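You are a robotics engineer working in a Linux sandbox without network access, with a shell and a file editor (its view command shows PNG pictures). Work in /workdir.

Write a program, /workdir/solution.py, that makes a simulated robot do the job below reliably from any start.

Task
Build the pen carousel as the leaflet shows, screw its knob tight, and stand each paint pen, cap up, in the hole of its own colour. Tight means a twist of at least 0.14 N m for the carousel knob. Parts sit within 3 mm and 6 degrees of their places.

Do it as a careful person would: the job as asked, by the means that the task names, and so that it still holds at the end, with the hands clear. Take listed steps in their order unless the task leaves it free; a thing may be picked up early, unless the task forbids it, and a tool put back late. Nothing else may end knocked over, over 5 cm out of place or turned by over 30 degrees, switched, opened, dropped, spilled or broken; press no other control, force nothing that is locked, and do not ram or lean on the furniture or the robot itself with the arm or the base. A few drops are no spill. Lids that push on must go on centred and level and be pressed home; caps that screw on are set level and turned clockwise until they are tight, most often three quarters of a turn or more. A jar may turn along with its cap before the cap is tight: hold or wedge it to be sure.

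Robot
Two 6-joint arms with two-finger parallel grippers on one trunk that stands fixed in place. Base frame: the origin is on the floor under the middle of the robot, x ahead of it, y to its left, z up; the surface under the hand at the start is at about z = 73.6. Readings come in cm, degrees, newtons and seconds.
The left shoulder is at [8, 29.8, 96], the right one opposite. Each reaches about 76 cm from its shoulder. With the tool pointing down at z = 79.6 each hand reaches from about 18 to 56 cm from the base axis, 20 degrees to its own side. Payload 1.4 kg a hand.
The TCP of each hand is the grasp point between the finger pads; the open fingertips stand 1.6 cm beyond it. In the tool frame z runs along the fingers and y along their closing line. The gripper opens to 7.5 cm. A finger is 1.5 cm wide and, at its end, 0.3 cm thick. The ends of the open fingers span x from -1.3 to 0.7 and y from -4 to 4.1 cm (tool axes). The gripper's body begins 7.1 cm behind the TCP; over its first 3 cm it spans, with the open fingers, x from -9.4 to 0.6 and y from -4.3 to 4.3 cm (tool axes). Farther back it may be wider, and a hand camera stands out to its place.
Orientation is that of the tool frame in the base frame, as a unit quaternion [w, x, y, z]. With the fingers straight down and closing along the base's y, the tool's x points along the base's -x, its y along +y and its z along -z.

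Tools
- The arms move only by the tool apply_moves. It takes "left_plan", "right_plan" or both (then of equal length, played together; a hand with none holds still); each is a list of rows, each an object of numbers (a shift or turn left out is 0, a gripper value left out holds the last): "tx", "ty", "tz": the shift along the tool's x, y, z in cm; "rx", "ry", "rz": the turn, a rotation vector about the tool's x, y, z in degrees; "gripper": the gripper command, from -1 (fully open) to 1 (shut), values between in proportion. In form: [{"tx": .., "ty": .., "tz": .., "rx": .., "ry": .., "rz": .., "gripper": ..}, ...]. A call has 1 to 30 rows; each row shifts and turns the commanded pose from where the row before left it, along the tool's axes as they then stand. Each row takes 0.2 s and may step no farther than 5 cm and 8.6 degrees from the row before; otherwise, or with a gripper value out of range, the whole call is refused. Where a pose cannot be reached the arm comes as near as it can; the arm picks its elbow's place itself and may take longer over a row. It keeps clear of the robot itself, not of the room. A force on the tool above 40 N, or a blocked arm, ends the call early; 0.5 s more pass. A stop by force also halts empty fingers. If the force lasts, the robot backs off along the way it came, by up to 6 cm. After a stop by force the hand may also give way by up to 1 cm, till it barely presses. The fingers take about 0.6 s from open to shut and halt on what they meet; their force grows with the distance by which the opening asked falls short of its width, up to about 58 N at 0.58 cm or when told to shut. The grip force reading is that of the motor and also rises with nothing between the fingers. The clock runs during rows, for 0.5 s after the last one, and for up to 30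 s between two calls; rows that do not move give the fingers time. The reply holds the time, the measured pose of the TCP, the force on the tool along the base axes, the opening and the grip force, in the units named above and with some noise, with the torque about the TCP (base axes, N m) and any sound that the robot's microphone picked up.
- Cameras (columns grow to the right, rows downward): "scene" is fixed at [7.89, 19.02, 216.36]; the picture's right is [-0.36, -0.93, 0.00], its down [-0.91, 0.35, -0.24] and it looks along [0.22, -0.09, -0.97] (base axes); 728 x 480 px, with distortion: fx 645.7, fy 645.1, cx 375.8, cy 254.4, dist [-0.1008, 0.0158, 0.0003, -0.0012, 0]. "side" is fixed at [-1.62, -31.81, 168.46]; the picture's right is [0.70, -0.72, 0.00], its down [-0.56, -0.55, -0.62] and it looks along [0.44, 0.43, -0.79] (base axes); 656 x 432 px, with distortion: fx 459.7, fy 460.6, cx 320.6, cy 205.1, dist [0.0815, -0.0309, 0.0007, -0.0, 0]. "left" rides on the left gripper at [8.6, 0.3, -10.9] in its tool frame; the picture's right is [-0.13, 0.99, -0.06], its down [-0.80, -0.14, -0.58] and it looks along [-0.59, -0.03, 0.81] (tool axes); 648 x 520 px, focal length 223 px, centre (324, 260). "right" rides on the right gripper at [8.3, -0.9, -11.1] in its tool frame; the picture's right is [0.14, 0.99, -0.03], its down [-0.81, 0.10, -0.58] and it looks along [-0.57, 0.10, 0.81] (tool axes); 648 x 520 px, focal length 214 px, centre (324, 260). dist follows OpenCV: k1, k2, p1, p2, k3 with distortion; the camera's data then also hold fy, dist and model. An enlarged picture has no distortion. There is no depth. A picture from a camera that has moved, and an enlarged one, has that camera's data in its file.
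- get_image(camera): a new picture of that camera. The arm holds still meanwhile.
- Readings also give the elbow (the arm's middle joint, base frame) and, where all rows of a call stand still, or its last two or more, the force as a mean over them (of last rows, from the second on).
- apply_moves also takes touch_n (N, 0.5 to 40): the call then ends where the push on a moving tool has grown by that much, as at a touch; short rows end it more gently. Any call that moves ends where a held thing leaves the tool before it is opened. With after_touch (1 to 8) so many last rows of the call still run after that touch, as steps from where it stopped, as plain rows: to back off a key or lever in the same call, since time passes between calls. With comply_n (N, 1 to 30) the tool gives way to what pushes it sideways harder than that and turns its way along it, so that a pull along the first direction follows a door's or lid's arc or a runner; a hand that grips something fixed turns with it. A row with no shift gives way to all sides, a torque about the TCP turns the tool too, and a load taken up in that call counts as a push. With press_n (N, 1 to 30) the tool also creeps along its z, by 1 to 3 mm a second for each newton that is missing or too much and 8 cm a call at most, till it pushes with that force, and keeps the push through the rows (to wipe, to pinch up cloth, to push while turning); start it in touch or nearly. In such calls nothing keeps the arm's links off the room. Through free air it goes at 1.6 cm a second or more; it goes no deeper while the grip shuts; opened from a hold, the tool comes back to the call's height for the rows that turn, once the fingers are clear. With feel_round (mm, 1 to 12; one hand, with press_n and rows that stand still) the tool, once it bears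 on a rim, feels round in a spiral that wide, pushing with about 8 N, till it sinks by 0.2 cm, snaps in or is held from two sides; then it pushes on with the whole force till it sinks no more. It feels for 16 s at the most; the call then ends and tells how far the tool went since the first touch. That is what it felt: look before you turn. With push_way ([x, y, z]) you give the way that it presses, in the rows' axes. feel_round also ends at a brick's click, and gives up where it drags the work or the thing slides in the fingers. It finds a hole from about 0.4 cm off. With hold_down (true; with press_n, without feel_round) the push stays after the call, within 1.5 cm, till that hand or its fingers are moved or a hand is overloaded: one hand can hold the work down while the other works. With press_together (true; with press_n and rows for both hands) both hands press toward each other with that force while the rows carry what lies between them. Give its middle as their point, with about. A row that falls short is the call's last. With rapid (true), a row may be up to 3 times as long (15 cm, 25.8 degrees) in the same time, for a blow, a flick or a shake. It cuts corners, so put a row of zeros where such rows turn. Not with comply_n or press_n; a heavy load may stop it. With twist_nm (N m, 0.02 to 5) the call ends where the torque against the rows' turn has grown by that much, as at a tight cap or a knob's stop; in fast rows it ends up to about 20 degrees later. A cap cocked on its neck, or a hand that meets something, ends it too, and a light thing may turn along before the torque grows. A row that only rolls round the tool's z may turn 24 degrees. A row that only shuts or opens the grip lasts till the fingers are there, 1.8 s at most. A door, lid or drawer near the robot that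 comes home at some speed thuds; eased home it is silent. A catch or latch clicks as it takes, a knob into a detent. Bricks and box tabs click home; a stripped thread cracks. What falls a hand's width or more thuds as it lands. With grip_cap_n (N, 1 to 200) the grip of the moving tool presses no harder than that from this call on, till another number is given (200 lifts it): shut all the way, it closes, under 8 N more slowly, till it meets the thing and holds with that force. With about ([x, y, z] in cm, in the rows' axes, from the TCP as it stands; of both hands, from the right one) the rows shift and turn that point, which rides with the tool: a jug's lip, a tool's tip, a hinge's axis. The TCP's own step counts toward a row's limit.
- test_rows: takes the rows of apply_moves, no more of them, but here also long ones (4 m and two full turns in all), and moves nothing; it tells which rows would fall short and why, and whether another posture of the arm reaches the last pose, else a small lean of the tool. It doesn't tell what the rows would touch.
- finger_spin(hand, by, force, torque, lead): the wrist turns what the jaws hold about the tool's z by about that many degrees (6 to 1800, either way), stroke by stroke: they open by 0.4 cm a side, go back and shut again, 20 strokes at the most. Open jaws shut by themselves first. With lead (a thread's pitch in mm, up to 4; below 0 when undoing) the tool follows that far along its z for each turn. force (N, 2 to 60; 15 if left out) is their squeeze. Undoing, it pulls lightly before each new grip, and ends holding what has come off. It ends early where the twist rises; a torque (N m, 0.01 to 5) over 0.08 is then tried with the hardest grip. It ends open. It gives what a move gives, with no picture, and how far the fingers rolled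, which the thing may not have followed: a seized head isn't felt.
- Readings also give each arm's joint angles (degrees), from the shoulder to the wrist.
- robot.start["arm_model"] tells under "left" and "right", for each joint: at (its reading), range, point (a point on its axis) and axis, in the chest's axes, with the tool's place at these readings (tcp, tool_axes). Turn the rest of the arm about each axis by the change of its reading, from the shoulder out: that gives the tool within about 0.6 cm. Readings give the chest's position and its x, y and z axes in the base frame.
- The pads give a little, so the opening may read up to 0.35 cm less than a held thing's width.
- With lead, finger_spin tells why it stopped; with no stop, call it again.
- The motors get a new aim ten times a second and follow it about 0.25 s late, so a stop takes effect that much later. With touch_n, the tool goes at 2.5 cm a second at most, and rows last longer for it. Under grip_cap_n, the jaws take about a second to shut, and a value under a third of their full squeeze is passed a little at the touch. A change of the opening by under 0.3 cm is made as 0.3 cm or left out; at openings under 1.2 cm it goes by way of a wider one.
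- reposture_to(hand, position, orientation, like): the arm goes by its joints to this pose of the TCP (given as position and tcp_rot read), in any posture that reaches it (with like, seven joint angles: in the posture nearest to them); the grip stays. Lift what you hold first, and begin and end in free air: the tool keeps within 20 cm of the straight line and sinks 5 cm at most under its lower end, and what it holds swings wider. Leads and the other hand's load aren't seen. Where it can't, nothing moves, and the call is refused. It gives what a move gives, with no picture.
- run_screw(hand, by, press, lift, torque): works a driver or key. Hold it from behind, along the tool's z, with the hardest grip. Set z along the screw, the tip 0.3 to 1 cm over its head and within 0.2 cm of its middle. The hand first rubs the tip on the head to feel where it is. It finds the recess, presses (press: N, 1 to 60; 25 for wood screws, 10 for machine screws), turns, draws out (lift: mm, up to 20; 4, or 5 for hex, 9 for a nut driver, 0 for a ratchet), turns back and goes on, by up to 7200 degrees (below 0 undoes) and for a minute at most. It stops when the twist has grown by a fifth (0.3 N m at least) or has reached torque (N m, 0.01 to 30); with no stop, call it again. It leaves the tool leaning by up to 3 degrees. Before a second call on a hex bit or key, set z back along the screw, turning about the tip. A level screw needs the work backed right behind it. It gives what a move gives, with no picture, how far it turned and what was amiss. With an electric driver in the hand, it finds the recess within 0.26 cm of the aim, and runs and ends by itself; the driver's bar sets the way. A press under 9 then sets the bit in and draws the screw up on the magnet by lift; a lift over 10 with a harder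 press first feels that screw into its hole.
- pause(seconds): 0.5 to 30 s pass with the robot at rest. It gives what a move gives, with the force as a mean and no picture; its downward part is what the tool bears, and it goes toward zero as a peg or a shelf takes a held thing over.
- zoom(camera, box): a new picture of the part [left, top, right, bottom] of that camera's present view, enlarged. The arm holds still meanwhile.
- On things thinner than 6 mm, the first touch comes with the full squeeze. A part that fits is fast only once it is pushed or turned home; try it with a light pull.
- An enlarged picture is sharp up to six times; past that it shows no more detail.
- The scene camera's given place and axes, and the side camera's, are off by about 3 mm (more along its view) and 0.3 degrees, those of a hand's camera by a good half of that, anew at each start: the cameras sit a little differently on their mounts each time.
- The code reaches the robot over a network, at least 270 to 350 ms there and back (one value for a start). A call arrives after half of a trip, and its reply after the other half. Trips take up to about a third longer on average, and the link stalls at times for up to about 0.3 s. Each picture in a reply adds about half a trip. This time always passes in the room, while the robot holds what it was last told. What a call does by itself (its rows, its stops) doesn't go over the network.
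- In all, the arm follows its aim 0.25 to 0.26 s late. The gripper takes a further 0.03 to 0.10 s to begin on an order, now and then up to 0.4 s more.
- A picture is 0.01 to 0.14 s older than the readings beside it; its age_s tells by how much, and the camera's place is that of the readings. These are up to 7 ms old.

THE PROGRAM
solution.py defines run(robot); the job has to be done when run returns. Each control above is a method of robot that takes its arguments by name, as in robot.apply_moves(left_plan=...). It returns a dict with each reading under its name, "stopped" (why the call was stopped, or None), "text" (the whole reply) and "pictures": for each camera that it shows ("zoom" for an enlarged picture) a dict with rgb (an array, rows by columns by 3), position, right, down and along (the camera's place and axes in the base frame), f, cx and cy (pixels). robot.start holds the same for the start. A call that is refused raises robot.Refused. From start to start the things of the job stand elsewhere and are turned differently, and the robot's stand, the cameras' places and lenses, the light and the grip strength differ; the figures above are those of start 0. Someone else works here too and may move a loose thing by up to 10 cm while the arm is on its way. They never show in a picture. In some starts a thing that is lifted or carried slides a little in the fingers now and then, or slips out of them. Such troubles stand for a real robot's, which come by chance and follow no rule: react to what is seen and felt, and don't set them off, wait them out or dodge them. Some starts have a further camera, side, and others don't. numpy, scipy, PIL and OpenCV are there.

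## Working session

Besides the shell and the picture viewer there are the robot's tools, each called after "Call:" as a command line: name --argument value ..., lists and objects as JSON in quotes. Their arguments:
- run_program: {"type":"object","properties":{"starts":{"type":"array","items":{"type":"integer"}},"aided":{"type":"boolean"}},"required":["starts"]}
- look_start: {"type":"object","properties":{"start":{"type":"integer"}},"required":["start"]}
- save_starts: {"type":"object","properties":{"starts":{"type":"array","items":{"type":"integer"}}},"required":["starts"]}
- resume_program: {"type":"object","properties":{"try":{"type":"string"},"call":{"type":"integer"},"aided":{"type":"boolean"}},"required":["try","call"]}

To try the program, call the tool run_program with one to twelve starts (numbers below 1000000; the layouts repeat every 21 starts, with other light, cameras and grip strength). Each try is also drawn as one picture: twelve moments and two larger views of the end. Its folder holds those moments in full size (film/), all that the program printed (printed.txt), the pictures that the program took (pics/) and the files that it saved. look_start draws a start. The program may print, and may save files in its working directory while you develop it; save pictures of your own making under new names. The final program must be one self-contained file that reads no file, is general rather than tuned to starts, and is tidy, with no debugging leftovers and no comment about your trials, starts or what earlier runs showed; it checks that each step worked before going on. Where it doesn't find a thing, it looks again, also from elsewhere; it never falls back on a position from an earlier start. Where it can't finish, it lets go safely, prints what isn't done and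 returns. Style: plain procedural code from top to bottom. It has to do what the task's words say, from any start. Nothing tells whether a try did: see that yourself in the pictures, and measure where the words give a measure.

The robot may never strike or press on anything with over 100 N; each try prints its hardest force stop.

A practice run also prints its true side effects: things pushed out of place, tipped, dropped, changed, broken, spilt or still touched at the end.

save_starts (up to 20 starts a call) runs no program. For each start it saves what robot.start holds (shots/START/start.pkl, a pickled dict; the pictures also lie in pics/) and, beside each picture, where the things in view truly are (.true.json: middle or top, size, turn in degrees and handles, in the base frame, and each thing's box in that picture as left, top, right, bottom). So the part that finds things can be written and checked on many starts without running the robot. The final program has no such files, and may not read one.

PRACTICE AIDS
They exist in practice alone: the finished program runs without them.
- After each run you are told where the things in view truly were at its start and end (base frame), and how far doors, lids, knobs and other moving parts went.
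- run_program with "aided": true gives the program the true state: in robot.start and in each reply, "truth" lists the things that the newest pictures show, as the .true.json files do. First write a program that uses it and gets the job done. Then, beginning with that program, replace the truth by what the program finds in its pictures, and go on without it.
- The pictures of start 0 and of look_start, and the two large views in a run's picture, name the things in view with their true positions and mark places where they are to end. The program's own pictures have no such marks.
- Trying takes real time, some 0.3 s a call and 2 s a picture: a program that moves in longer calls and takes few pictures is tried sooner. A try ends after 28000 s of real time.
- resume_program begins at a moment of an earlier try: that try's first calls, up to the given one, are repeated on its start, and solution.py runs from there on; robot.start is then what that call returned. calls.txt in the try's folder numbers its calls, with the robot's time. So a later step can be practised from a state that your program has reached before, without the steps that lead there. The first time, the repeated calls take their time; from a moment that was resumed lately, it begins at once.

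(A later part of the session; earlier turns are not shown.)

```bash
cd /workdir; cat src/00_head.py src/10_geom.py src/20_motion.py src/25_gripper.py src/30_pictures.py
```

```text
"""Builds the pen carousel, screws its knob tight and stands the twelve paint pens in it.

Lengths are in cm and angles in degrees. A pose is a 4 x 4 matrix. The state of the job lives in one
namespace, `job`, that the functions hand to each other.
"""
from types import SimpleNamespace

import cv2
import numpy as np
from scipy.optimize import linear_sum_assignment
from scipy.spatial import ConvexHull

cv2.setNumThreads(1)

SIDE = {"left": 1, "right": -1}
OTHER = {"left": "right", "right": "left"}
UP = np.array([0.0, 0.0, 1.0])
WIDE_OPEN = 7.5
RANDOM = np.random.default_rng(0)


# ---------------------------------------------------------------- poses and arm kinematics

TOOL_DOWN = np.diag([-1.0, 1.0, -1.0, 1.0])
JOINT_LOW = np.array([-140.0, -85.0, -70.0, -174.0, -84.0, -114.0])
JOINT_HIGH = np.array([140.0, 115.0, 80.0, -4.0, 84.0, 114.0])


def norm(v):
    return np.linalg.norm(v, axis=-1)


def unit(v):
    return v / np.maximum(norm(v), 1e-12)[..., None]


def wrap(angle):
    return (angle + 180) % 360 - 180


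def heading(angle):
    a = np.radians(angle)
    return np.stack([np.cos(a), np.sin(a), 0 * a], -1)


def bearing_of(v):
    return np.degrees(np.arctan2(v[..., 1], v[..., 0]))


def shift(v):
    v = np.asarray(v, float)
    pose = np.tile(np.eye(4), v.shape[:-1] + (1, 1))
    pose[..., :3, 3] = v
    return pose


def turn(axis, angle):
    i, j = {"x": (1, 2), "y": (2, 0), "z": (0, 1)}[axis]
    a = np.radians(angle)
    pose = np.tile(np.eye(4), np.shape(a) + (1, 1))
    pose[..., i, i] = pose[..., j, j] = np.cos(a)
    pose[..., j, i] = np.sin(a)
    pose[..., i, j] = -np.sin(a)
    return pose


def to_pose(six):
    """The pose for a shift and a rotation vector."""
    pose = shift(six[:3])
    pose[:3, :3] = cv2.Rodrigues(np.radians(np.asarray(six[3:6], float)))[0]
    return pose


def to_six(pose):
    return np.r_[pose[:3, 3], np.degrees(cv2.Rodrigues(pose[:3, :3].copy())[0][:, 0])]


def inv(pose):
    back = shift(-(pose[..., None, :3, 3] @ pose[..., :3, :3])[..., 0, :])
    back[..., :3, :3] = np.swapaxes(pose[..., :3, :3], -1, -2)
    return back


def apply(pose, points):
    return np.asarray(points, float) @ pose[:3, :3].T + pose[:3, 3]


def swing(a, b):
    """The least rotation that takes direction a to direction b."""
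    axis = np.cross(a, b) + 1e-9 * np.cross(a, [0.6, 0.8, 0.0])
    return to_pose(np.r_[0, 0, 0, unit(axis) * angle_between(a, b)])


def angle_between(a, b):
    return np.degrees(np.arctan2(norm(np.cross(a, b)), np.dot(a, b)))


def about(point, rotation):
    return shift(point) @ rotation @ shift(-np.asarray(point))


def tool_pose(point, yaw, lean):
    """The tool at a point, closing level, its fingers leaning from straight down toward the heading yaw."""
    return shift(point) @ turn("z", yaw) @ turn("y", -np.asarray(lean)) @ TOOL_DOWN


def shoulder(hand):
    return np.array([6.0, 30.0 * SIDE[hand], 96.0])


def arm_pose(hand, joints):
    a = np.moveaxis(np.asarray(joints, float), -1, 0)
    return (shift(shoulder(hand)) @ turn("z", a[0]) @ shift([2, 0, 0]) @ turn("y", a[1]) @ shift([0, 0, 26.4])
            @ turn("y", a[2]) @ shift([24.5, 0, 6]) @ turn("y", a[3]) @ shift([0, 0, -7.4])
            @ turn("x", a[4]) @ turn("z", a[5]) @ shift([-4.4, 0, -16.63]) @ TOOL_DOWN)


def arm_joints(hand, pose):
    """The joint angles for a tool pose; NaN where it is out of reach."""
    wrist = pose[..., :3, :] @ [-4.4, 0, -16.63, 1] - shoulder(hand)
    waist = bearing_of(wrist)
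    m = turn("z", -waist) @ pose @ TOOL_DOWN
    pitch = np.arctan2(m[..., 0, 2], m[..., 2, 2])
    side = -np.arcsin(np.clip(m[..., 1, 2], -1, 1))
    roll = np.arctan2(m[..., 1, 0], m[..., 1, 1])
    out, up = norm(wrist[..., :2]) - 2 + 7.4 * np.sin(pitch), wrist[..., 2] + 7.4 * np.cos(pitch)
    upper, fore, span = 26.4, np.hypot(24.5, 6), np.hypot(out, up)
    with np.errstate(invalid="ignore"):
        elbow = np.arccos((span ** 2 - upper ** 2 - fore ** 2) / (2 * upper * fore)) - np.arctan2(24.5, 6)
        lift = np.arctan2(out, up) - np.arccos((span ** 2 + upper ** 2 - fore ** 2) / (2 * span * upper))
    return np.stack([waist, *np.degrees([lift, elbow, pitch - lift - elbow, side, roll])], -1)


def joint_room(hand, pose):
    """How many degrees the joint nearest to its limit has left at a pose; negative where out of reach."""
    joints = arm_joints(hand, pose)
    return np.nan_to_num(np.minimum(joints - JOINT_LOW, JOINT_HIGH - joints), nan=-90).min(-1)


# Prior spread of an arm's errors: base pose, joint offsets, joint gains, sag of three joints, waist play, tool pose.
ERROR_SPREAD = np.array([0.7] * 3 + [0.8] * 3 + [1.0] * 6 + [0.15] * 6 + [0.25] * 3 + [0.04] + [0.4] * 3 + [3.0] * 3)


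def true_pose(hand, errors, joints, play):
    """Where the tool truly is at these joint readings; play (-1 to 1) tells which way the waist last turned."""
    joints = np.asarray(joints, float)
    upper, fore, wrist = np.radians(np.moveaxis(np.cumsum(joints[..., 1:4], -1), -1, 0))
    on_wrist = -12 * np.sin(wrist)
    on_elbow = on_wrist + 34 * np.cos(fore) + 8 * np.sin(fore)
    load = np.stack([on_elbow / 50 + np.sin(upper), on_elbow / 50, on_wrist / 12], -1)
    bent = joints * (1 + errors[12:18] / 50) + errors[6:12]
    bent[..., 1:4] += (errors[18:21] + [0.3, 0.1, 0.3]) * load
    bent[..., 0] -= (errors[21] + 0.1) * play
    return about(shoulder(hand), to_pose(errors[:6])) @ arm_pose(hand, bent) @ to_pose(errors[22:])


# ---------------------------------------------------------------- moving

def read_pose(reply, hand):
    w, *axis = reply[hand + "_tcp_rot"]
    angle = 2 * np.degrees(np.arctan2(norm(axis), w))
    return to_pose(np.r_[reply[hand + "_position"], unit(np.array(axis)) * angle])


def take_readings(job, reply):
    job.reply = reply
    for hand in SIDE:
        joints = arm_joints(hand, read_pose(reply, hand))
        job.play[hand] = np.clip(job.play[hand] + 10 * (joints[0] - job.joints.get(hand, joints)[0]), -1, 1)
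        job.joints[hand] = joints


def tool_now(job, hand):
    return true_pose(hand, job.errors[hand], job.joints[hand], job.play[hand])


def gap(job, hand):
    return job.reply[hand + "_finger_gap"]


def reading_for(job, hand, pose):
    """The pose that the arm reads when its tool truly is at this one."""
    reading = pose @ inv(to_pose(job.errors[hand][22:]))
    for _ in range(3):
        truly = true_pose(hand, job.errors[hand], arm_joints(hand, reading), job.play[hand])
        reading = reading @ inv(truly) @ pose
    return reading


def send(job, paths, opening=None, **options):
    """Runs the hands through lists of commanded poses; tells whether they got to the end."""
    length = max(map(len, paths.values()))
    for first in range(0, length, 30):
        plans = {}
        for hand, path in paths.items():
            plans[hand + "_plan"] = []
            for i in range(first, min(first + 30, length)):
                pose = path[min(i, len(path) - 1)]
                row = dict(zip(("tx", "ty", "tz", "rx", "ry", "rz"), to_six(inv(job.command[hand]) @ pose).round(5).tolist()))
                if opening is not None:
                    row["gripper"] = float(np.clip(1 - 2 * opening / WIDE_OPEN, -1, 1))
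                plans[hand + "_plan"].append(row)
                job.command[hand] = pose
        take_readings(job, job.robot.apply_moves(**plans, **options))
        lags = np.array([to_six(inv(job.command[hand]) @ read_pose(job.reply, hand)) for hand in paths])
        fell_short = job.reply["stopped"] or norm(lags[:, :3]).max() > 1.2 or norm(lags[:, 3:]).max() > 6
        if fell_short or "press_n" in options or "comply_n" in options:
            job.command.update({hand: read_pose(job.reply, hand) for hand in paths})
        if fell_short:
            return False
    return True


def line(start, end, step):
    """Poses along the straight way between two, at most step apart."""
    change = to_six(inv(start) @ end)
    count = int(max(norm(change[:3]) / step, norm(change[3:]) / min(5, 6 * step))) + 1
    return np.array([start @ to_pose(change * (i + 1) / count) for i in range(count)])


def joint_path(hand, start, end):
    """Poses along the way between two on which all joints turn evenly."""
    a, b = arm_joints(hand, start), arm_joints(hand, end)
    fine = arm_pose(hand, np.linspace(a, b, 9))
    steps = np.array([to_six(inv(p) @ q) for p, q in zip(fine, fine[1:])])
    count = int(8 * max(norm(steps[:, :3]).max() / 3, norm(steps[:, 3:]).max() / 6)) + 1
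    return arm_pose(hand, np.linspace(a, b, count + 1)[1:])


def glide(job, hand, pose, step=1.0, **options):
    """Moves the tool in a straight line to a true pose."""
    return send(job, {hand: line(job.command[hand], reading_for(job, hand, pose), step)}, **options)


def nudge(job, hand, way, step=0.5, **options):
    """Shifts the commanded pose along the base's axes."""
    return send(job, {hand: line(job.command[hand], shift(way) @ job.command[hand], step)}, **options)


def settle(job, hand, pose, within, point=(0, 0, 0)):
    """Corrects the lag of the joints till a point of the tool is level-wise that near to its place."""
    for attempt in range(14):
        miss = apply(pose, point) - apply(tool_now(job, hand), point)
        if norm(miss * [1, 1, 0.5]) < within * (1 + attempt / 10):
            return True
        if not nudge(job, hand, 0.8 * miss * min(1, 0.5 / norm(miss))):
            break
    return False


def set_fingers(job, hand, opening, **options):
    send(job, {hand: [job.command[hand]] * 3}, opening, **options)


# ---------------------------------------------------------------- the gripper's shape

def convex(corners):
    hull = ConvexHull(corners)
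    return SimpleNamespace(corners=hull.points, faces=np.unique(hull.equations.round(4), axis=0))


def block(xs, ys, zs):
    return convex([(x, y, z) for x in xs for y in ys for z in zs])


def finger_piece(*cuts):
    """A piece of a finger between two cuts (z, least x, thickness), with y counted from its pad."""
    return convex([(x, y, z) for z, back, thick in cuts for x in (back, 0.6) for y in (0, thick)])


FINGER = [finger_piece((1.5, -0.9, 0.3), (-1.5, -3.6, 0.85)), finger_piece((-1.5, -3.6, 0.85), (-5.5, -9.4, 2.6)),
          finger_piece((-5.5, -10, 2.6), (-7.1, -10, 2.6))]
HAND_BODY = [block((-9.6, 0.7), (-4.3, 4.3), (-10.5, -6.3)), block((-7.4, -1.4), (-3, 3), (-20, -10)),
             block((-2, 10), (-1.8, 1.8), (-13.8, -10.8))]


def gripper_distance(points, opening, body=HAND_BODY):
    """How far points, given in the tool's axes, lie outside the gripper."""
    mirrored = np.stack([points[..., 0], np.abs(points[..., 1]) - opening / 2, points[..., 2]], -1)
    return np.min([(p @ piece.faces[:, :3].T + piece.faces[:, 3]).max(-1)
                   for p, pieces in ((mirrored, FINGER), (points, body)) for piece in pieces], 0)


def behind_hands(hands, eye, points):
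    """Which points a gripper hides from the eye; hands are pairs of a tool pose and an opening."""
    hidden = np.zeros(len(points), bool)
    for tool, opening in hands:
        frames = [(shift([0, -opening / 2, 0]) @ np.diag([1, side, 1, 1]) @ inv(tool), FINGER) for side in (1, -1)]
        for frame, pieces in frames + [(inv(tool), HAND_BODY[:2])]:
            start, way = apply(frame, points), (eye - points) @ frame[:3, :3].T
            for piece in pieces:
                rate = way @ piece.faces[:, :3].T + 1e-12
                crossing = (0.12 - start @ piece.faces[:, :3].T - piece.faces[:, 3]) / rate
                hidden |= np.where(rate < 0, crossing, 0).max(1) < np.where(rate > 0, crossing, 1).min(1)
    return hidden


# ---------------------------------------------------------------- pictures

def camera_pose(picture):
    pose = shift(picture["position"])
    u, _, v = np.linalg.svd(np.stack([picture[k] for k in ("right", "down", "along")], 1))
    pose[:3, :3] = u @ v
    return pose


def camera_now(job, camera):
    return tool_now(job, camera) @ job.true_mount[camera] if camera in SIDE else job.true_mount[camera]


def take_view(job, camera, box=None):
    """A picture with all that is needed to measure in it."""
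    if box is None:
        picture = job.robot.get_image(camera=camera)["pictures"][camera]
    else:
        picture = job.robot.zoom(camera=camera, box=[int(round(b)) for b in box])["pictures"]["zoom"]
    view = SimpleNamespace(camera=camera, rgb=np.ascontiguousarray(picture["rgb"]), f=picture["f"],
                           centre=np.array([picture["cx"], picture["cy"]]) - 0.5)
    if camera in SIDE:
        view.joints = job.joints[camera] = arm_joints(camera, camera_pose(picture) @ inv(job.mount[camera]))
        view.play = job.play[camera]
    view.pose = camera_now(job, camera)
    view.hands = [(tool_now(job, hand), gap(job, hand)) for hand in SIDE]
    return view


def full_pixels(job, camera, points):
    """Where points lie in a camera's whole, distorted picture."""
    lens, local = job.lenses[camera], apply(inv(camera_now(job, camera)), points)
    flat = local[..., :2] / np.maximum(local[..., 2:], 0.1)
    square = norm(flat)[..., None] ** 2
    k1, k2 = lens.get("dist", (0, 0))[:2]
    return lens["f"] * flat * (1 + k1 * square + k2 * square ** 2) + [lens["cx"], lens["cy"]]


def look_at(job, camera, point, radius):
    """An enlarged view of the ball round a point."""
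    size = np.array(job.lenses[camera]["rgb"].shape[1::-1], float)
    axes = camera_now(job, camera)[:3, :3].T
    pixels = np.clip(full_pixels(job, camera, point + radius * np.r_[axes, -axes]), 0, size)
    span = size * np.clip((np.ptp(pixels, axis=0) / size).max(), 1 / 6, 1)
    corner = np.clip((pixels.min(0) + pixels.max(0) - span) / 2, 0, size - span)
    return take_view(job, camera, np.r_[corner, corner + span])


def project(view, points):
    """Pixel indices of points in a view."""
    local = (np.asarray(points, float) - view.pose[:3, 3]) @ view.pose[:3, :3]
    return view.f * local[..., :2] / np.maximum(local[..., 2:], 0.1) + view.centre


def rays(view, pixels):
    flat = (np.asarray(pixels, float) - view.centre) / view.f
    return unit(flat @ view.pose[:3, :2].T + view.pose[:3, 2])


def at_height(view, points, z):
    """Where the camera's rays through points meet the height z."""
    eye = view.pose[:3, 3]
    way = np.asarray(points, float) - eye
    return eye + way * ((z - eye[2]) / way[..., 2])[..., None]


def sample(image, pixels):
    pixels = np.asarray(pixels, np.float32)
    grid = pixels.reshape(len(pixels), -1, 2)
    return cv2.remap(image, grid, None, cv2.INTER_LINEAR).reshape(pixels.shape[:-1] + image.shape[2:])


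def in_picture(view, pixels, margin=2):
    height, width = view.rgb.shape[:2]
    return ((pixels > margin) & (pixels < np.array([width, height]) - 1 - margin)).all(-1)


def grey(rgb):
    return cv2.cvtColor(rgb, cv2.COLOR_RGB2GRAY)


PLAN_CORNER, PLAN_STEP, PLAN_SIZE = np.array([12.0, -62.0]), 0.1, (700, 1440)


def plan_view(view, image, z):
    """An image of the view, redrawn as a plan of the table at height z: x along its columns, y along its rows."""
    grid = np.c_[PLAN_STEP * np.eye(3)[:, :2], np.r_[PLAN_CORNER, z] - view.pose[:3, 3]]
    lens = np.array([[view.f, 0, view.centre[0]], [0, view.f, view.centre[1]], [0, 0, 1]])
    warp = lens @ view.pose[:3, :3].T @ grid
    plan = cv2.warpPerspective(image, warp, PLAN_SIZE, flags=cv2.INTER_LINEAR | cv2.WARP_INVERSE_MAP)
    plan[warp[2, 0] * np.arange(PLAN_SIZE[0]) + warp[2, 2] < -warp[2, 1] * np.arange(PLAN_SIZE[1])[:, None]] = 0
    return plan


def from_plan(pixels, z):
    xy = PLAN_CORNER + PLAN_STEP * np.asarray(pixels, float)
    return np.concatenate([xy, np.full(xy.shape[:-1] + (1,), z)], -1)


def to_plan(points):
    return (np.asarray(points)[..., :2] - PLAN_CORNER) / PLAN_STEP
```

```bash
cd /workdir; cat src/40_calib.py src/50_shapes.py src/55_parts.py
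```

```text
# ---------------------------------------------------------------- calibration of the arms and cameras

def gripper_mask(views):
    """The pixels of a hand's camera that stay dark in all its views: the gripper itself."""
    brightest = np.sort([grey(v.rgb) for v in views], 0)[-2]
    dark = cv2.morphologyEx((brightest < 0.7 * np.median(brightest)).astype(np.uint8), cv2.MORPH_OPEN, np.ones((3, 3)))
    return cv2.dilate(dark, np.ones((15, 15))) > 0


def features(view, hidden, z):
    """SIFT features of a view as it is and of its plan of the table: (pixels, descriptors, plan pixels) of each."""
    sift = cv2.SIFT_create(900, contrastThreshold=0.02, enable_precise_upscale=True)
    image, free = grey(view.rgb), np.uint8(~hidden)
    near = np.zeros(PLAN_SIZE[::-1], np.uint8)
    cv2.circle(near, to_plan(view.pose[:3, 3]).astype(int).tolist(), int(0.2 * view.f / PLAN_STEP), 1, -1)
    near &= cv2.erode(plan_view(view, free, z), np.ones((15, 15)))
    x, y, w, h = cv2.boundingRect(near)
    window = np.s_[y:y + max(h, 16), x:x + max(w, 16)]
    found = []
    for on_plan, picture, mask in ((False, image, free), (True, plan_view(view, image, z)[window], near[window])):
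        keys, words = sift.detectAndCompute(picture, mask)
        spots = np.array([k.pt for k in keys]).reshape(-1, 2) + np.multiply(on_plan, [x, y])
        words = np.sqrt(words / words.sum(1, keepdims=True)) if keys else np.zeros((0, 128))
        found.append((project(view, from_plan(spots, z)) if on_plan else spots, np.float16(words), spots))
    return found


def match_features(view_a, view_b, a, b, on_plan):
    """Pairs of indices of the features that look alike and fit one motion between the views."""
    if min(len(a[0]), len(b[0])) < 8:
        return []
    likeness = np.float32(a[1]) @ np.float32(b[1]).T
    if on_plan:
        for k in (0, 1):
            likeness[np.abs(np.float32(a[2][:, k, None]) - np.float32(b[2][:, k])) > 7 / PLAN_STEP] = 0.7
    rows = np.arange(len(likeness))
    best, back = likeness.argmax(1), likeness.argmax(0)
    first = likeness[rows, best]
    likeness[rows, best] = 0
    rows = rows[(1 - first < 0.52 * (1 - likeness.max(1))) & (back[best] == rows) & (first > 0.9)]
    if len(rows) < 10:
        return []
    flat_a, flat_b = (a[0][rows] - view_a.centre) / view_a.f, (b[0][best[rows]] - view_b.centre) / view_b.f
    fits = cv2.findEssentialMat(flat_a, flat_b, np.eye(3), cv2.RANSAC, 0.99, 0.004, 60)[1]
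    if fits is None or fits.sum() < 10:
        return []
    return [(i, best[i]) for i in rows[fits[:, 0] > 0]]


def find_tracks(views, found):
    """Points seen in three or more views: their places, and rows of (view, point, pixel)."""
    parent = {}

    def root(key):
        while parent.setdefault(key, key) != key:
            key = parent[key]
        return key

    for i in range(len(views)):
        for j in range(i):
            for kind in (0, 1) if views[i].camera in SIDE or views[j].camera in SIDE else ():
                for a, b in match_features(views[i], views[j], found[i][kind], found[j][kind], kind):
                    parent[root((i, *found[i][kind][0][a]))] = root((j, *found[j][kind][0][b]))
    tracks = {}
    for key in list(parent):
        tracks.setdefault(root(key), []).append(key)
    points, sightings = [], []
    for track in tracks.values():
        if len(track) < 3 or len({key[0] for key in track}) < len(track):
            continue
        eyes = np.array([views[key[0]].pose[:3, 3] for key in track])
        ways = np.array([rays(views[key[0]], key[1:]) for key in track])
        across = np.eye(3) - ways[:, :, None] * ways[:, None]
        point = np.linalg.solve(across.sum(0) + 1e-9 * np.eye(3), np.einsum("nij,nj->i", across, eyes))
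        if (unit(point - eyes) * ways).sum(1).min() > 0.99 and norm(point - eyes).min() > 8 and (ways @ ways.T).min() < 0.99:
            sightings += [(key[0], len(points), *key[1:]) for key in track]
            points.append(point)
    return np.array(points), np.array(sightings)


def view_poses(job, views, unknowns):
    """The cameras' true poses, given both arms' errors and the scene camera's in one vector."""
    poses = np.tile(job.mount["scene"] @ to_pose(unknowns[-6:]), (len(views), 1, 1))
    for hand, errors in zip(SIDE, unknowns[:-6].reshape(2, -1)):
        own = [i for i, v in enumerate(views) if v.camera == hand]
        joints, play = [views[i].joints for i in own], np.array([views[i].play for i in own])
        poses[own] = true_pose(hand, errors, joints, play) @ job.mount[hand]
    return poses


def adjust_bundle(job, views, points, sightings):
    """Fits the arms' and the scene camera's errors to the tracks; gives them and the median miss in pixels."""
    prior = np.r_[ERROR_SPREAD, ERROR_SPREAD, 0.25, 0.25, 0.4, 0.25, 0.25, 0.25] ** -2.0
    unknowns = np.zeros(len(prior))
    seen_in, seen = sightings[:, 0].astype(int), sightings[:, 1].astype(int)
    focal = np.array([v.f for v in views])[seen_in, None]
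    flat = (sightings[:, 2:] - np.array([v.centre for v in views])[seen_in]) / focal
    gain = np.minimum(focal, 900)
    for step in range(22):
        poses = view_poses(job, views, unknowns)
        if step % 6 == 0:
            rates = np.array([view_poses(job, views, unknowns + e) - poses for e in 1e-4 * np.eye(len(prior))]) * 1e4
            spin = rates[..., :3, :3] @ poses[:, :3, :3].transpose(0, 2, 1)
            by_unknown = np.concatenate([rates[..., :3, 3], spin[..., [2, 0, 1], [1, 2, 0]]], -1).reshape(len(prior), -1)
        way, axes = points[seen] - poses[seen_in, :3, 3], poses[seen_in, :3, :3].transpose(0, 2, 1)
        local = np.einsum("nij,nj->ni", axes, way)
        depth = np.maximum(local[:, 2:], 3)
        miss = (local[:, :2] / depth - flat) * gain
        weight = 1 / np.hypot(1, norm(miss) / max(0.5, 15 * 0.75 ** step))[:, None]
        by_point = (axes[:, :2] - (local[:, :2] / depth)[..., None] * axes[:, 2:]) * (weight * gain / depth)[..., None]
        rows = np.concatenate([-by_point, np.cross(by_point, way[:, None]), by_point, (miss * weight)[..., None]], 2)
        products = rows.transpose(0, 2, 1) @ rows
        of_view, of_point = np.zeros((len(views), 6, 10)), np.zeros((len(points), 3, 4))
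        np.add.at(of_view, seen_in, products[:, :6])
        np.add.at(of_point, seen, products[:, 6:9, 6:])
        mixed = np.zeros((len(points), 3, len(views), 6))
        mixed[seen, :, seen_in] = products[:, 6:9, :6]
        mixed = np.concatenate([mixed.reshape(len(points), 3, -1), of_point[..., 3:]], 2)
        solved = np.linalg.inv(of_point[..., :3] + 1e-3 * np.eye(3)) @ mixed
        system = -mixed[..., :-1].reshape(3 * len(points), -1).T @ solved.reshape(3 * len(points), -1)
        for i, block in enumerate(of_view):
            system[6 * i:6 * i + 6, 6 * i:6 * i + 6] += block[:, :6]
            system[6 * i:6 * i + 6, -1] += block[:, 9]
        change = -np.linalg.solve(by_unknown @ system[:, :-1] @ by_unknown.T + np.diag(prior),
                                  by_unknown @ system[:, -1] + prior * unknowns)
        unknowns += change
        points = points - solved @ np.r_[change @ by_unknown, 1]
    return unknowns, np.median(norm(miss))


def finger_offset(job, hand, views):
    """The shift of the tool that puts the fingers where the hand's camera sees them."""
    corners = np.array([(0.6, 1.55, -3.2), (0.6, 0.83, -1.6), (0.6, 0.52, -0.3), (0.6, 0.24, 1.4), (0.6, -0.05, 1.4),
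                        (-0.9, 0.02, 1.45), (-3.6, 0.17, -1.5)]) + [0, WIDE_OPEN / 2, 0]
    points = np.linspace(corners[:-1], corners[1:], 8)[1:-1].reshape(-1, 3)
    tangents = np.tile(unit(np.diff(corners, axis=0)), (6, 1))
    fingers = SimpleNamespace(points=np.r_[points, points * [1, -1, 1]], tangents=np.r_[tangents, tangents * [1, -1, 1]],
                              tubes=np.zeros((0, 4)), height=0)
    bright = np.sort([grey(v.rgb) for v in views], 0)[-5:].mean(0).astype(np.uint8)
    view = SimpleNamespace(rgb=np.dstack([bright] * 3), f=views[0].f, centre=views[0].centre, pose=job.mount[hand], hands=[])
    return locate(fingers, [np.eye(4)], 1.0, [view], [0.25, 0.25, 0.3, 0, 0, 0, 0]).pose


def calibrate(job, views):
    """Learns from overlapping views how the arms and the cameras are off their readings."""
    own = {hand: [v for v in views if v.camera == hand] for hand in SIDE}
    masks = {hand: gripper_mask(own[hand]) for hand in SIDE}
    found = [features(v, masks.get(v.camera, np.zeros(v.rgb.shape[:2], bool)), job.mat_z) for v in views]
    unknowns, miss = adjust_bundle(job, views, *find_tracks(views, found))
    job.true_mount["scene"] = job.mount["scene"] @ to_pose(unknowns[-6:])
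    for hand, errors in zip(SIDE, unknowns[:-6].reshape(2, -1)):
        offset = finger_offset(job, hand, own[hand])
        job.errors[hand] = np.r_[errors[:22], to_six(to_pose(errors[22:]) @ offset)]
        job.true_mount[hand] = inv(offset) @ job.mount[hand]
    for view, pose in zip(views, view_poses(job, views, unknowns)):
        view.pose = pose
        view.hands = [(pose @ inv(job.true_mount[view.camera]), WIDE_OPEN)] if view.camera in SIDE else []
    return miss


# ---------------------------------------------------------------- fitting turned shapes to the edges in pictures

def make_shape(tubes, rims, marks=()):
    """A turned shape: tubes (bore, radius, bottom, top), visible rims (radius, z) and circles (x, y, z, radius)."""
    points, tangents = [], []
    for *middle, radius in [(0, 0, z, radius) for radius, z in rims] + list(marks):
        angles = np.linspace(0, 360, int(np.clip(36 * radius, 20, 120)), endpoint=False)
        points.append(middle + radius * heading(angles))
        tangents.append(heading(angles + 90))
    tubes = np.array(tubes, float)
    return SimpleNamespace(tubes=tubes, points=np.vstack(points), tangents=np.vstack(tangents),
                           radius=tubes[:, 1].max(), height=tubes[:, 3].max())


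def behind_shape(shape, eye, points):
    """Which points the shape hides from the eye, all in the shape's own axes."""
    bore, radius, bottom, top = (shape.tubes + [0.06, -0.06, 0.06, -0.06]).T[..., None]
    way = eye - points + 1e-9
    enter, leave = np.sort(np.clip([(z - points[:, 2]) / way[:, 2] for z in (bottom, top)], 0, 1), 0)
    nearest = np.clip(-(points * way)[:, :2].sum(1) / norm(way[:, :2]) ** 2, enter, leave)
    off_axis = norm(points[:, :2] + np.array([nearest, enter, leave])[..., None] * way[:, :2])
    return ((leave > enter) & (off_axis[0] < radius) & (off_axis.max(0) > bore)).any(0)


def outline(shape, placed, view, screens=()):
    """The shape's edge points that a view can see, in the shape's axes, and their normals in the picture."""
    eye = apply(np.linalg.inv(placed), view.pose[:3, 3])
    points, tangents = [shape.points], [shape.tangents]
    for _, radius, bottom, top in shape.tubes:
        graze = np.degrees(np.arccos(min(1, radius / norm(eye[:2]))))
        for side in (-graze, graze) if graze > 20 else ():
            points.append(radius * heading(bearing_of(eye) + side) + np.arange(bottom + 0.12, top - 0.08, 0.18)[:, None] * UP)
            tangents.append(0 * points[-1] + UP)
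    points, tangents = np.vstack(points), np.vstack(tangents)
    seen = ~behind_shape(shape, eye, points) & in_picture(view, project(view, apply(placed, points)))
    points, tangents = points[seen], tangents[seen]
    world = apply(placed, points)
    seen = ~behind_hands(view.hands, view.pose[:3, 3], world)
    for other, its_place in screens:
        back = np.linalg.inv(its_place)
        seen &= ~behind_shape(other, apply(back, view.pose[:3, 3]), apply(back, world))
    along = unit(project(view, apply(placed, points + 0.01 * tangents)) - project(view, world))
    return points[seen], along[seen, ::-1] * [1, -1]


def sized(pose, scale):
    return pose * [scale, scale, scale, 1]


def pixels_per_cm(view, point):
    return view.f / max((point - view.pose[:3, 3]) @ view.pose[:3, 2], 3)


def slopes(rgb, blur):
    """The slopes of the three colours along the columns and along the rows, with dark tones spread out."""
    image = cv2.GaussianBlur(np.sqrt(np.float32(rgb) + 8) * 20, (0, 0), blur)
    return [cv2.Sobel(image, cv2.CV_32F, *order, scale=1 / 8) for order in ((1, 0), (0, 1))]


def edge_field(view, zoom):
    """The direction of the edges in the view at a reduced size, as the cosine and sine of twice their angle."""
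    across, down = slopes(cv2.resize(view.rgb, None, fx=zoom, fy=zoom, interpolation=cv2.INTER_AREA), 0.8)
    power = (across ** 2 + down ** 2).sum(2)
    power += 12 + 0.5 * cv2.dilate(power, np.ones((3, 3)))
    return 1.5 * np.dstack([(across ** 2 - down ** 2).sum(2), 2 * (across * down).sum(2)]) / power[..., None]


def search_shape(shape, pose, scale, views, spread, screens=()):
    """Tries poses within twice the spread of a guess; gives the one that best follows the edges, and its score."""
    middle = apply(pose, UP * scale * shape.height / 2)
    outlines = [outline(shape, sized(pose, scale), view, screens) for view in views]
    best, span = np.zeros((1, 6)), 2 * np.array(spread[:6])
    for count, grain in ((1500, 0.22), (500, 0.12), (300, 0.07)):
        tries = RANDOM.choice(best, count) + span * RANDOM.uniform(-1, 1, (count, 6))
        moves = shift(middle + tries[:, :3]) @ turn("x", tries[:, 3]) @ turn("y", tries[:, 4]) @ turn("z", tries[:, 5]) @ shift(-middle)
        placed, scores = np.float32(moves @ sized(pose, scale)), np.zeros(count)
        for view, (points, normals) in zip(views, outlines):
            if len(points) < 8:
                continue
            some = np.s_[::len(points) // 160 + 1]
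            zoom = min(1, 1 / (grain * pixels_per_cm(view, middle)))
            lens = np.c_[zoom * view.f * np.eye(3)[:, :2], np.r_[zoom * (view.centre + 0.5) - 0.5, 1]] @ inv(view.pose)[:3]
            spots = np.float32(np.c_[points, np.ones(len(points))][some]) @ (np.float32(lens) @ placed).transpose(0, 2, 1)
            nx, ny = normals[some].T
            agreement = sample(edge_field(view, zoom), spots[..., :2] / spots[..., 2:]).reshape(count, -1)
            scores += agreement @ np.float32(np.c_[nx ** 2 - ny ** 2, 2 * nx * ny]).ravel() / max(len(nx), 30) / len(views)
        best, span = tries[np.argsort(-scores)[:12]], span / 4
    return moves[scores.argmax()] @ pose, scores.max()


def nearest_edges(gradient, pixels, normals, reach):
    """How far along each normal the best edge lies, in pixels, and how sure it is (0 to 1)."""
    steps = np.linspace(-1.3, 1.3, 2 * int(np.clip(1.5 * reach, 5, 20)) + 1) * reach
    across, down = (sample(g, pixels[:, None] + steps[:, None] * normals[:, None]) for g in gradient)
    nx, ny = normals.T[..., None, None]
    strength = norm(across * nx + down * ny)
    before, here, after = strength[:, :-2], strength[:, 1:-1], strength[:, 2:]
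    straight = here > 2.2 * norm(down * nx - across * ny)[:, 1:-1]
    sure = np.where((here > before) & (here >= after) & straight, here ** 2 / (here ** 2 + 9), 0)
    best = np.arange(len(pixels)), (sure * here ** 0.3 * np.exp(-(steps[1:-1] / reach) ** 2)).argmax(1)
    peak = (after - before)[best] / (2 * np.maximum((2 * here - before - after)[best], 1e-3))
    return steps[1:-1][best[1]] + np.clip(peak, -1, 1) * (steps[1] - steps[0]), sure[best]


def fit_shape(shape, pose, scale, views, spread, reach=0.2, screens=()):
    """Pulls a shape onto the edges within reach (cm) of it.

    spread tells how far it may shift and turn along the base's axes and by which share it may grow. Each view
    may be a little off by itself. The result holds pose, scale and, for each view, the share of edges found.
    """
    gradients = [slopes(view.rgb, 1.0) for view in views]
    middle = apply(pose, UP * scale * shape.height / 2)
    density = [pixels_per_cm(view, middle) for view in views]
    prior = (np.r_[spread, np.repeat(0.04 * np.array(density), 2)] + 1e-5) ** -2.0

    def placed(x):
        return about(middle, to_pose(x)) @ sized(pose, scale * (1 + x[6]))

    x = np.zeros(len(prior))
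    for step, window in enumerate(np.r_[reach, np.geomspace(reach, 0.035, 8), 0.035]):
        if step % 4 == 0:
            outlines = [outline(shape, placed(x), view, screens) for view in views]
        trials = np.array([placed(x[:7] + nudged) for nudged in 1e-4 * np.eye(8, 7, -1)])
        system, pull, found = np.diag(prior), -prior * x, np.zeros(len(views))
        for i, (view, (points, normals)) in enumerate(zip(views, outlines)):
            if len(points) < 8:
                continue
            pixels = project(view, points @ trials[:, :3, :3].transpose(0, 2, 1) + trials[:, None, :3, 3])
            width = max(window * density[i], 1.6)
            miss, sure = nearest_edges(gradients[i], pixels[0] + x[7 + 2 * i:9 + 2 * i], normals, width)
            sure *= np.maximum(1 - (miss / (1.3 * width)) ** 2, 0) ** 2
            rates = np.zeros((len(points), len(x)))
            rates[:, :7] = 1e4 * ((pixels[1:] - pixels[0]) * normals).sum(2).T
            rates[:, 7 + 2 * i:9 + 2 * i] = normals
            system += rates.T * sure @ rates / width ** 2
            pull += rates.T * sure @ miss / width ** 2
            found[i] = sure.sum() / max(len(points), 30)
        x += np.linalg.solve(system, pull)
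    return SimpleNamespace(pose=about(middle, to_pose(x)) @ pose, scale=scale * (1 + x[6]), found=found,
                           doubt=np.sqrt(np.diag(np.linalg.inv(system))[:7]), offsets=x[7:].reshape(-1, 2))


def locate(shape, guesses, scale, views, spread, screens=()):
    """Searches round each guessed pose and fits the shape at the best find."""
    pose, score = max((search_shape(shape, guess, scale, views, spread, screens) for guess in guesses), key=lambda found: found[1])
    fit = fit_shape(shape, pose, scale, views, spread, 0.15, screens)
    fit.score = score
    return fit


# ---------------------------------------------------------------- the parts, at their nominal size

COLOURS = ["red", "orange", "yellow", "green", "teal", "blue", "purple", "pink", "brown", "black", "grey", "white"]
HOLES = 5.8 * heading(-30.0 * np.arange(12)) + 1.4 * UP
BORE = 0.55


def ring_shape(radius, height, *rims):
    rounded = [(radius - 0.02, 0.025), (radius - 0.02, height - 0.02), (BORE + 0.1, 0), (BORE + 0.1, height)]
    return make_shape([(BORE, radius - 0.005, 0, height)], rounded + list(rims))


SHAPES = {
    "base": make_shape([(0, 5.5, 0, 0.6), (0, 0.5, 1.5, 14.1), (0, 0.29, 14.1, 15.25)], [(5.5, 0), (5.5, 0.6), (0.2, 15.25)]),
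    "thrust bearing": ring_shape(1.5, 1.0, (1.5, 0.68), (1.5, 0.35)),
    "pen tray": make_shape([(BORE, 7.2, 0, 0.6), (6.8, 7.2, 0.6, 1.0), (BORE, 1.4, 0.6, 2.2)],
                           [(7.12, 0.1), (7.12, 1.0), (6.8, 1.0), (6.8, 0.6), (1.4, 0.6), (1.38, 2.17), (0.53, 2.1)]),
    "short spacer": ring_shape(1.0, 1.6),
    "colour wheel": make_shape([(BORE, 7.3, 0, 1.4), (BORE, 1.4, 1.4, 2.8)],
                               [(7.3, 0), (7.3, 1.33), (2.4, 1.4), (1.4, 1.4), (1.38, 2.77), (0.53, 2.68)],
                               [(*hole, radius) for hole in HOLES for radius in (0.85, 1.27)]),
    "long spacer": ring_shape(1.0, 2.6),
    "nib dish": make_shape([(BORE, 1.0, 0, 1.6), (2.42, 2.7, 0.8, 1.6)],
                           [(2.7, 0.8), (2.7, 1.6), (2.42, 1.6), (1.0, 1.6), (BORE + 0.1, 1.6)]),
    "brass collar": ring_shape(0.9, 1.0),
    "knob": make_shape([(0, 1.0, 0, 0.6), (0, 1.48, 0.6, 1.9), (0, 1.2, 1.9, 2.2)], [(0.98, 0), (1.45, 0.6), (1.46, 1.9), (1.2, 2.2)]),
    "pen": make_shape([(0, 0.6, 0, 13.5)], [(0.58, 0), (0.6, 9.5), (0.6, 12.3), (0.56, 13.5)]),
}
```

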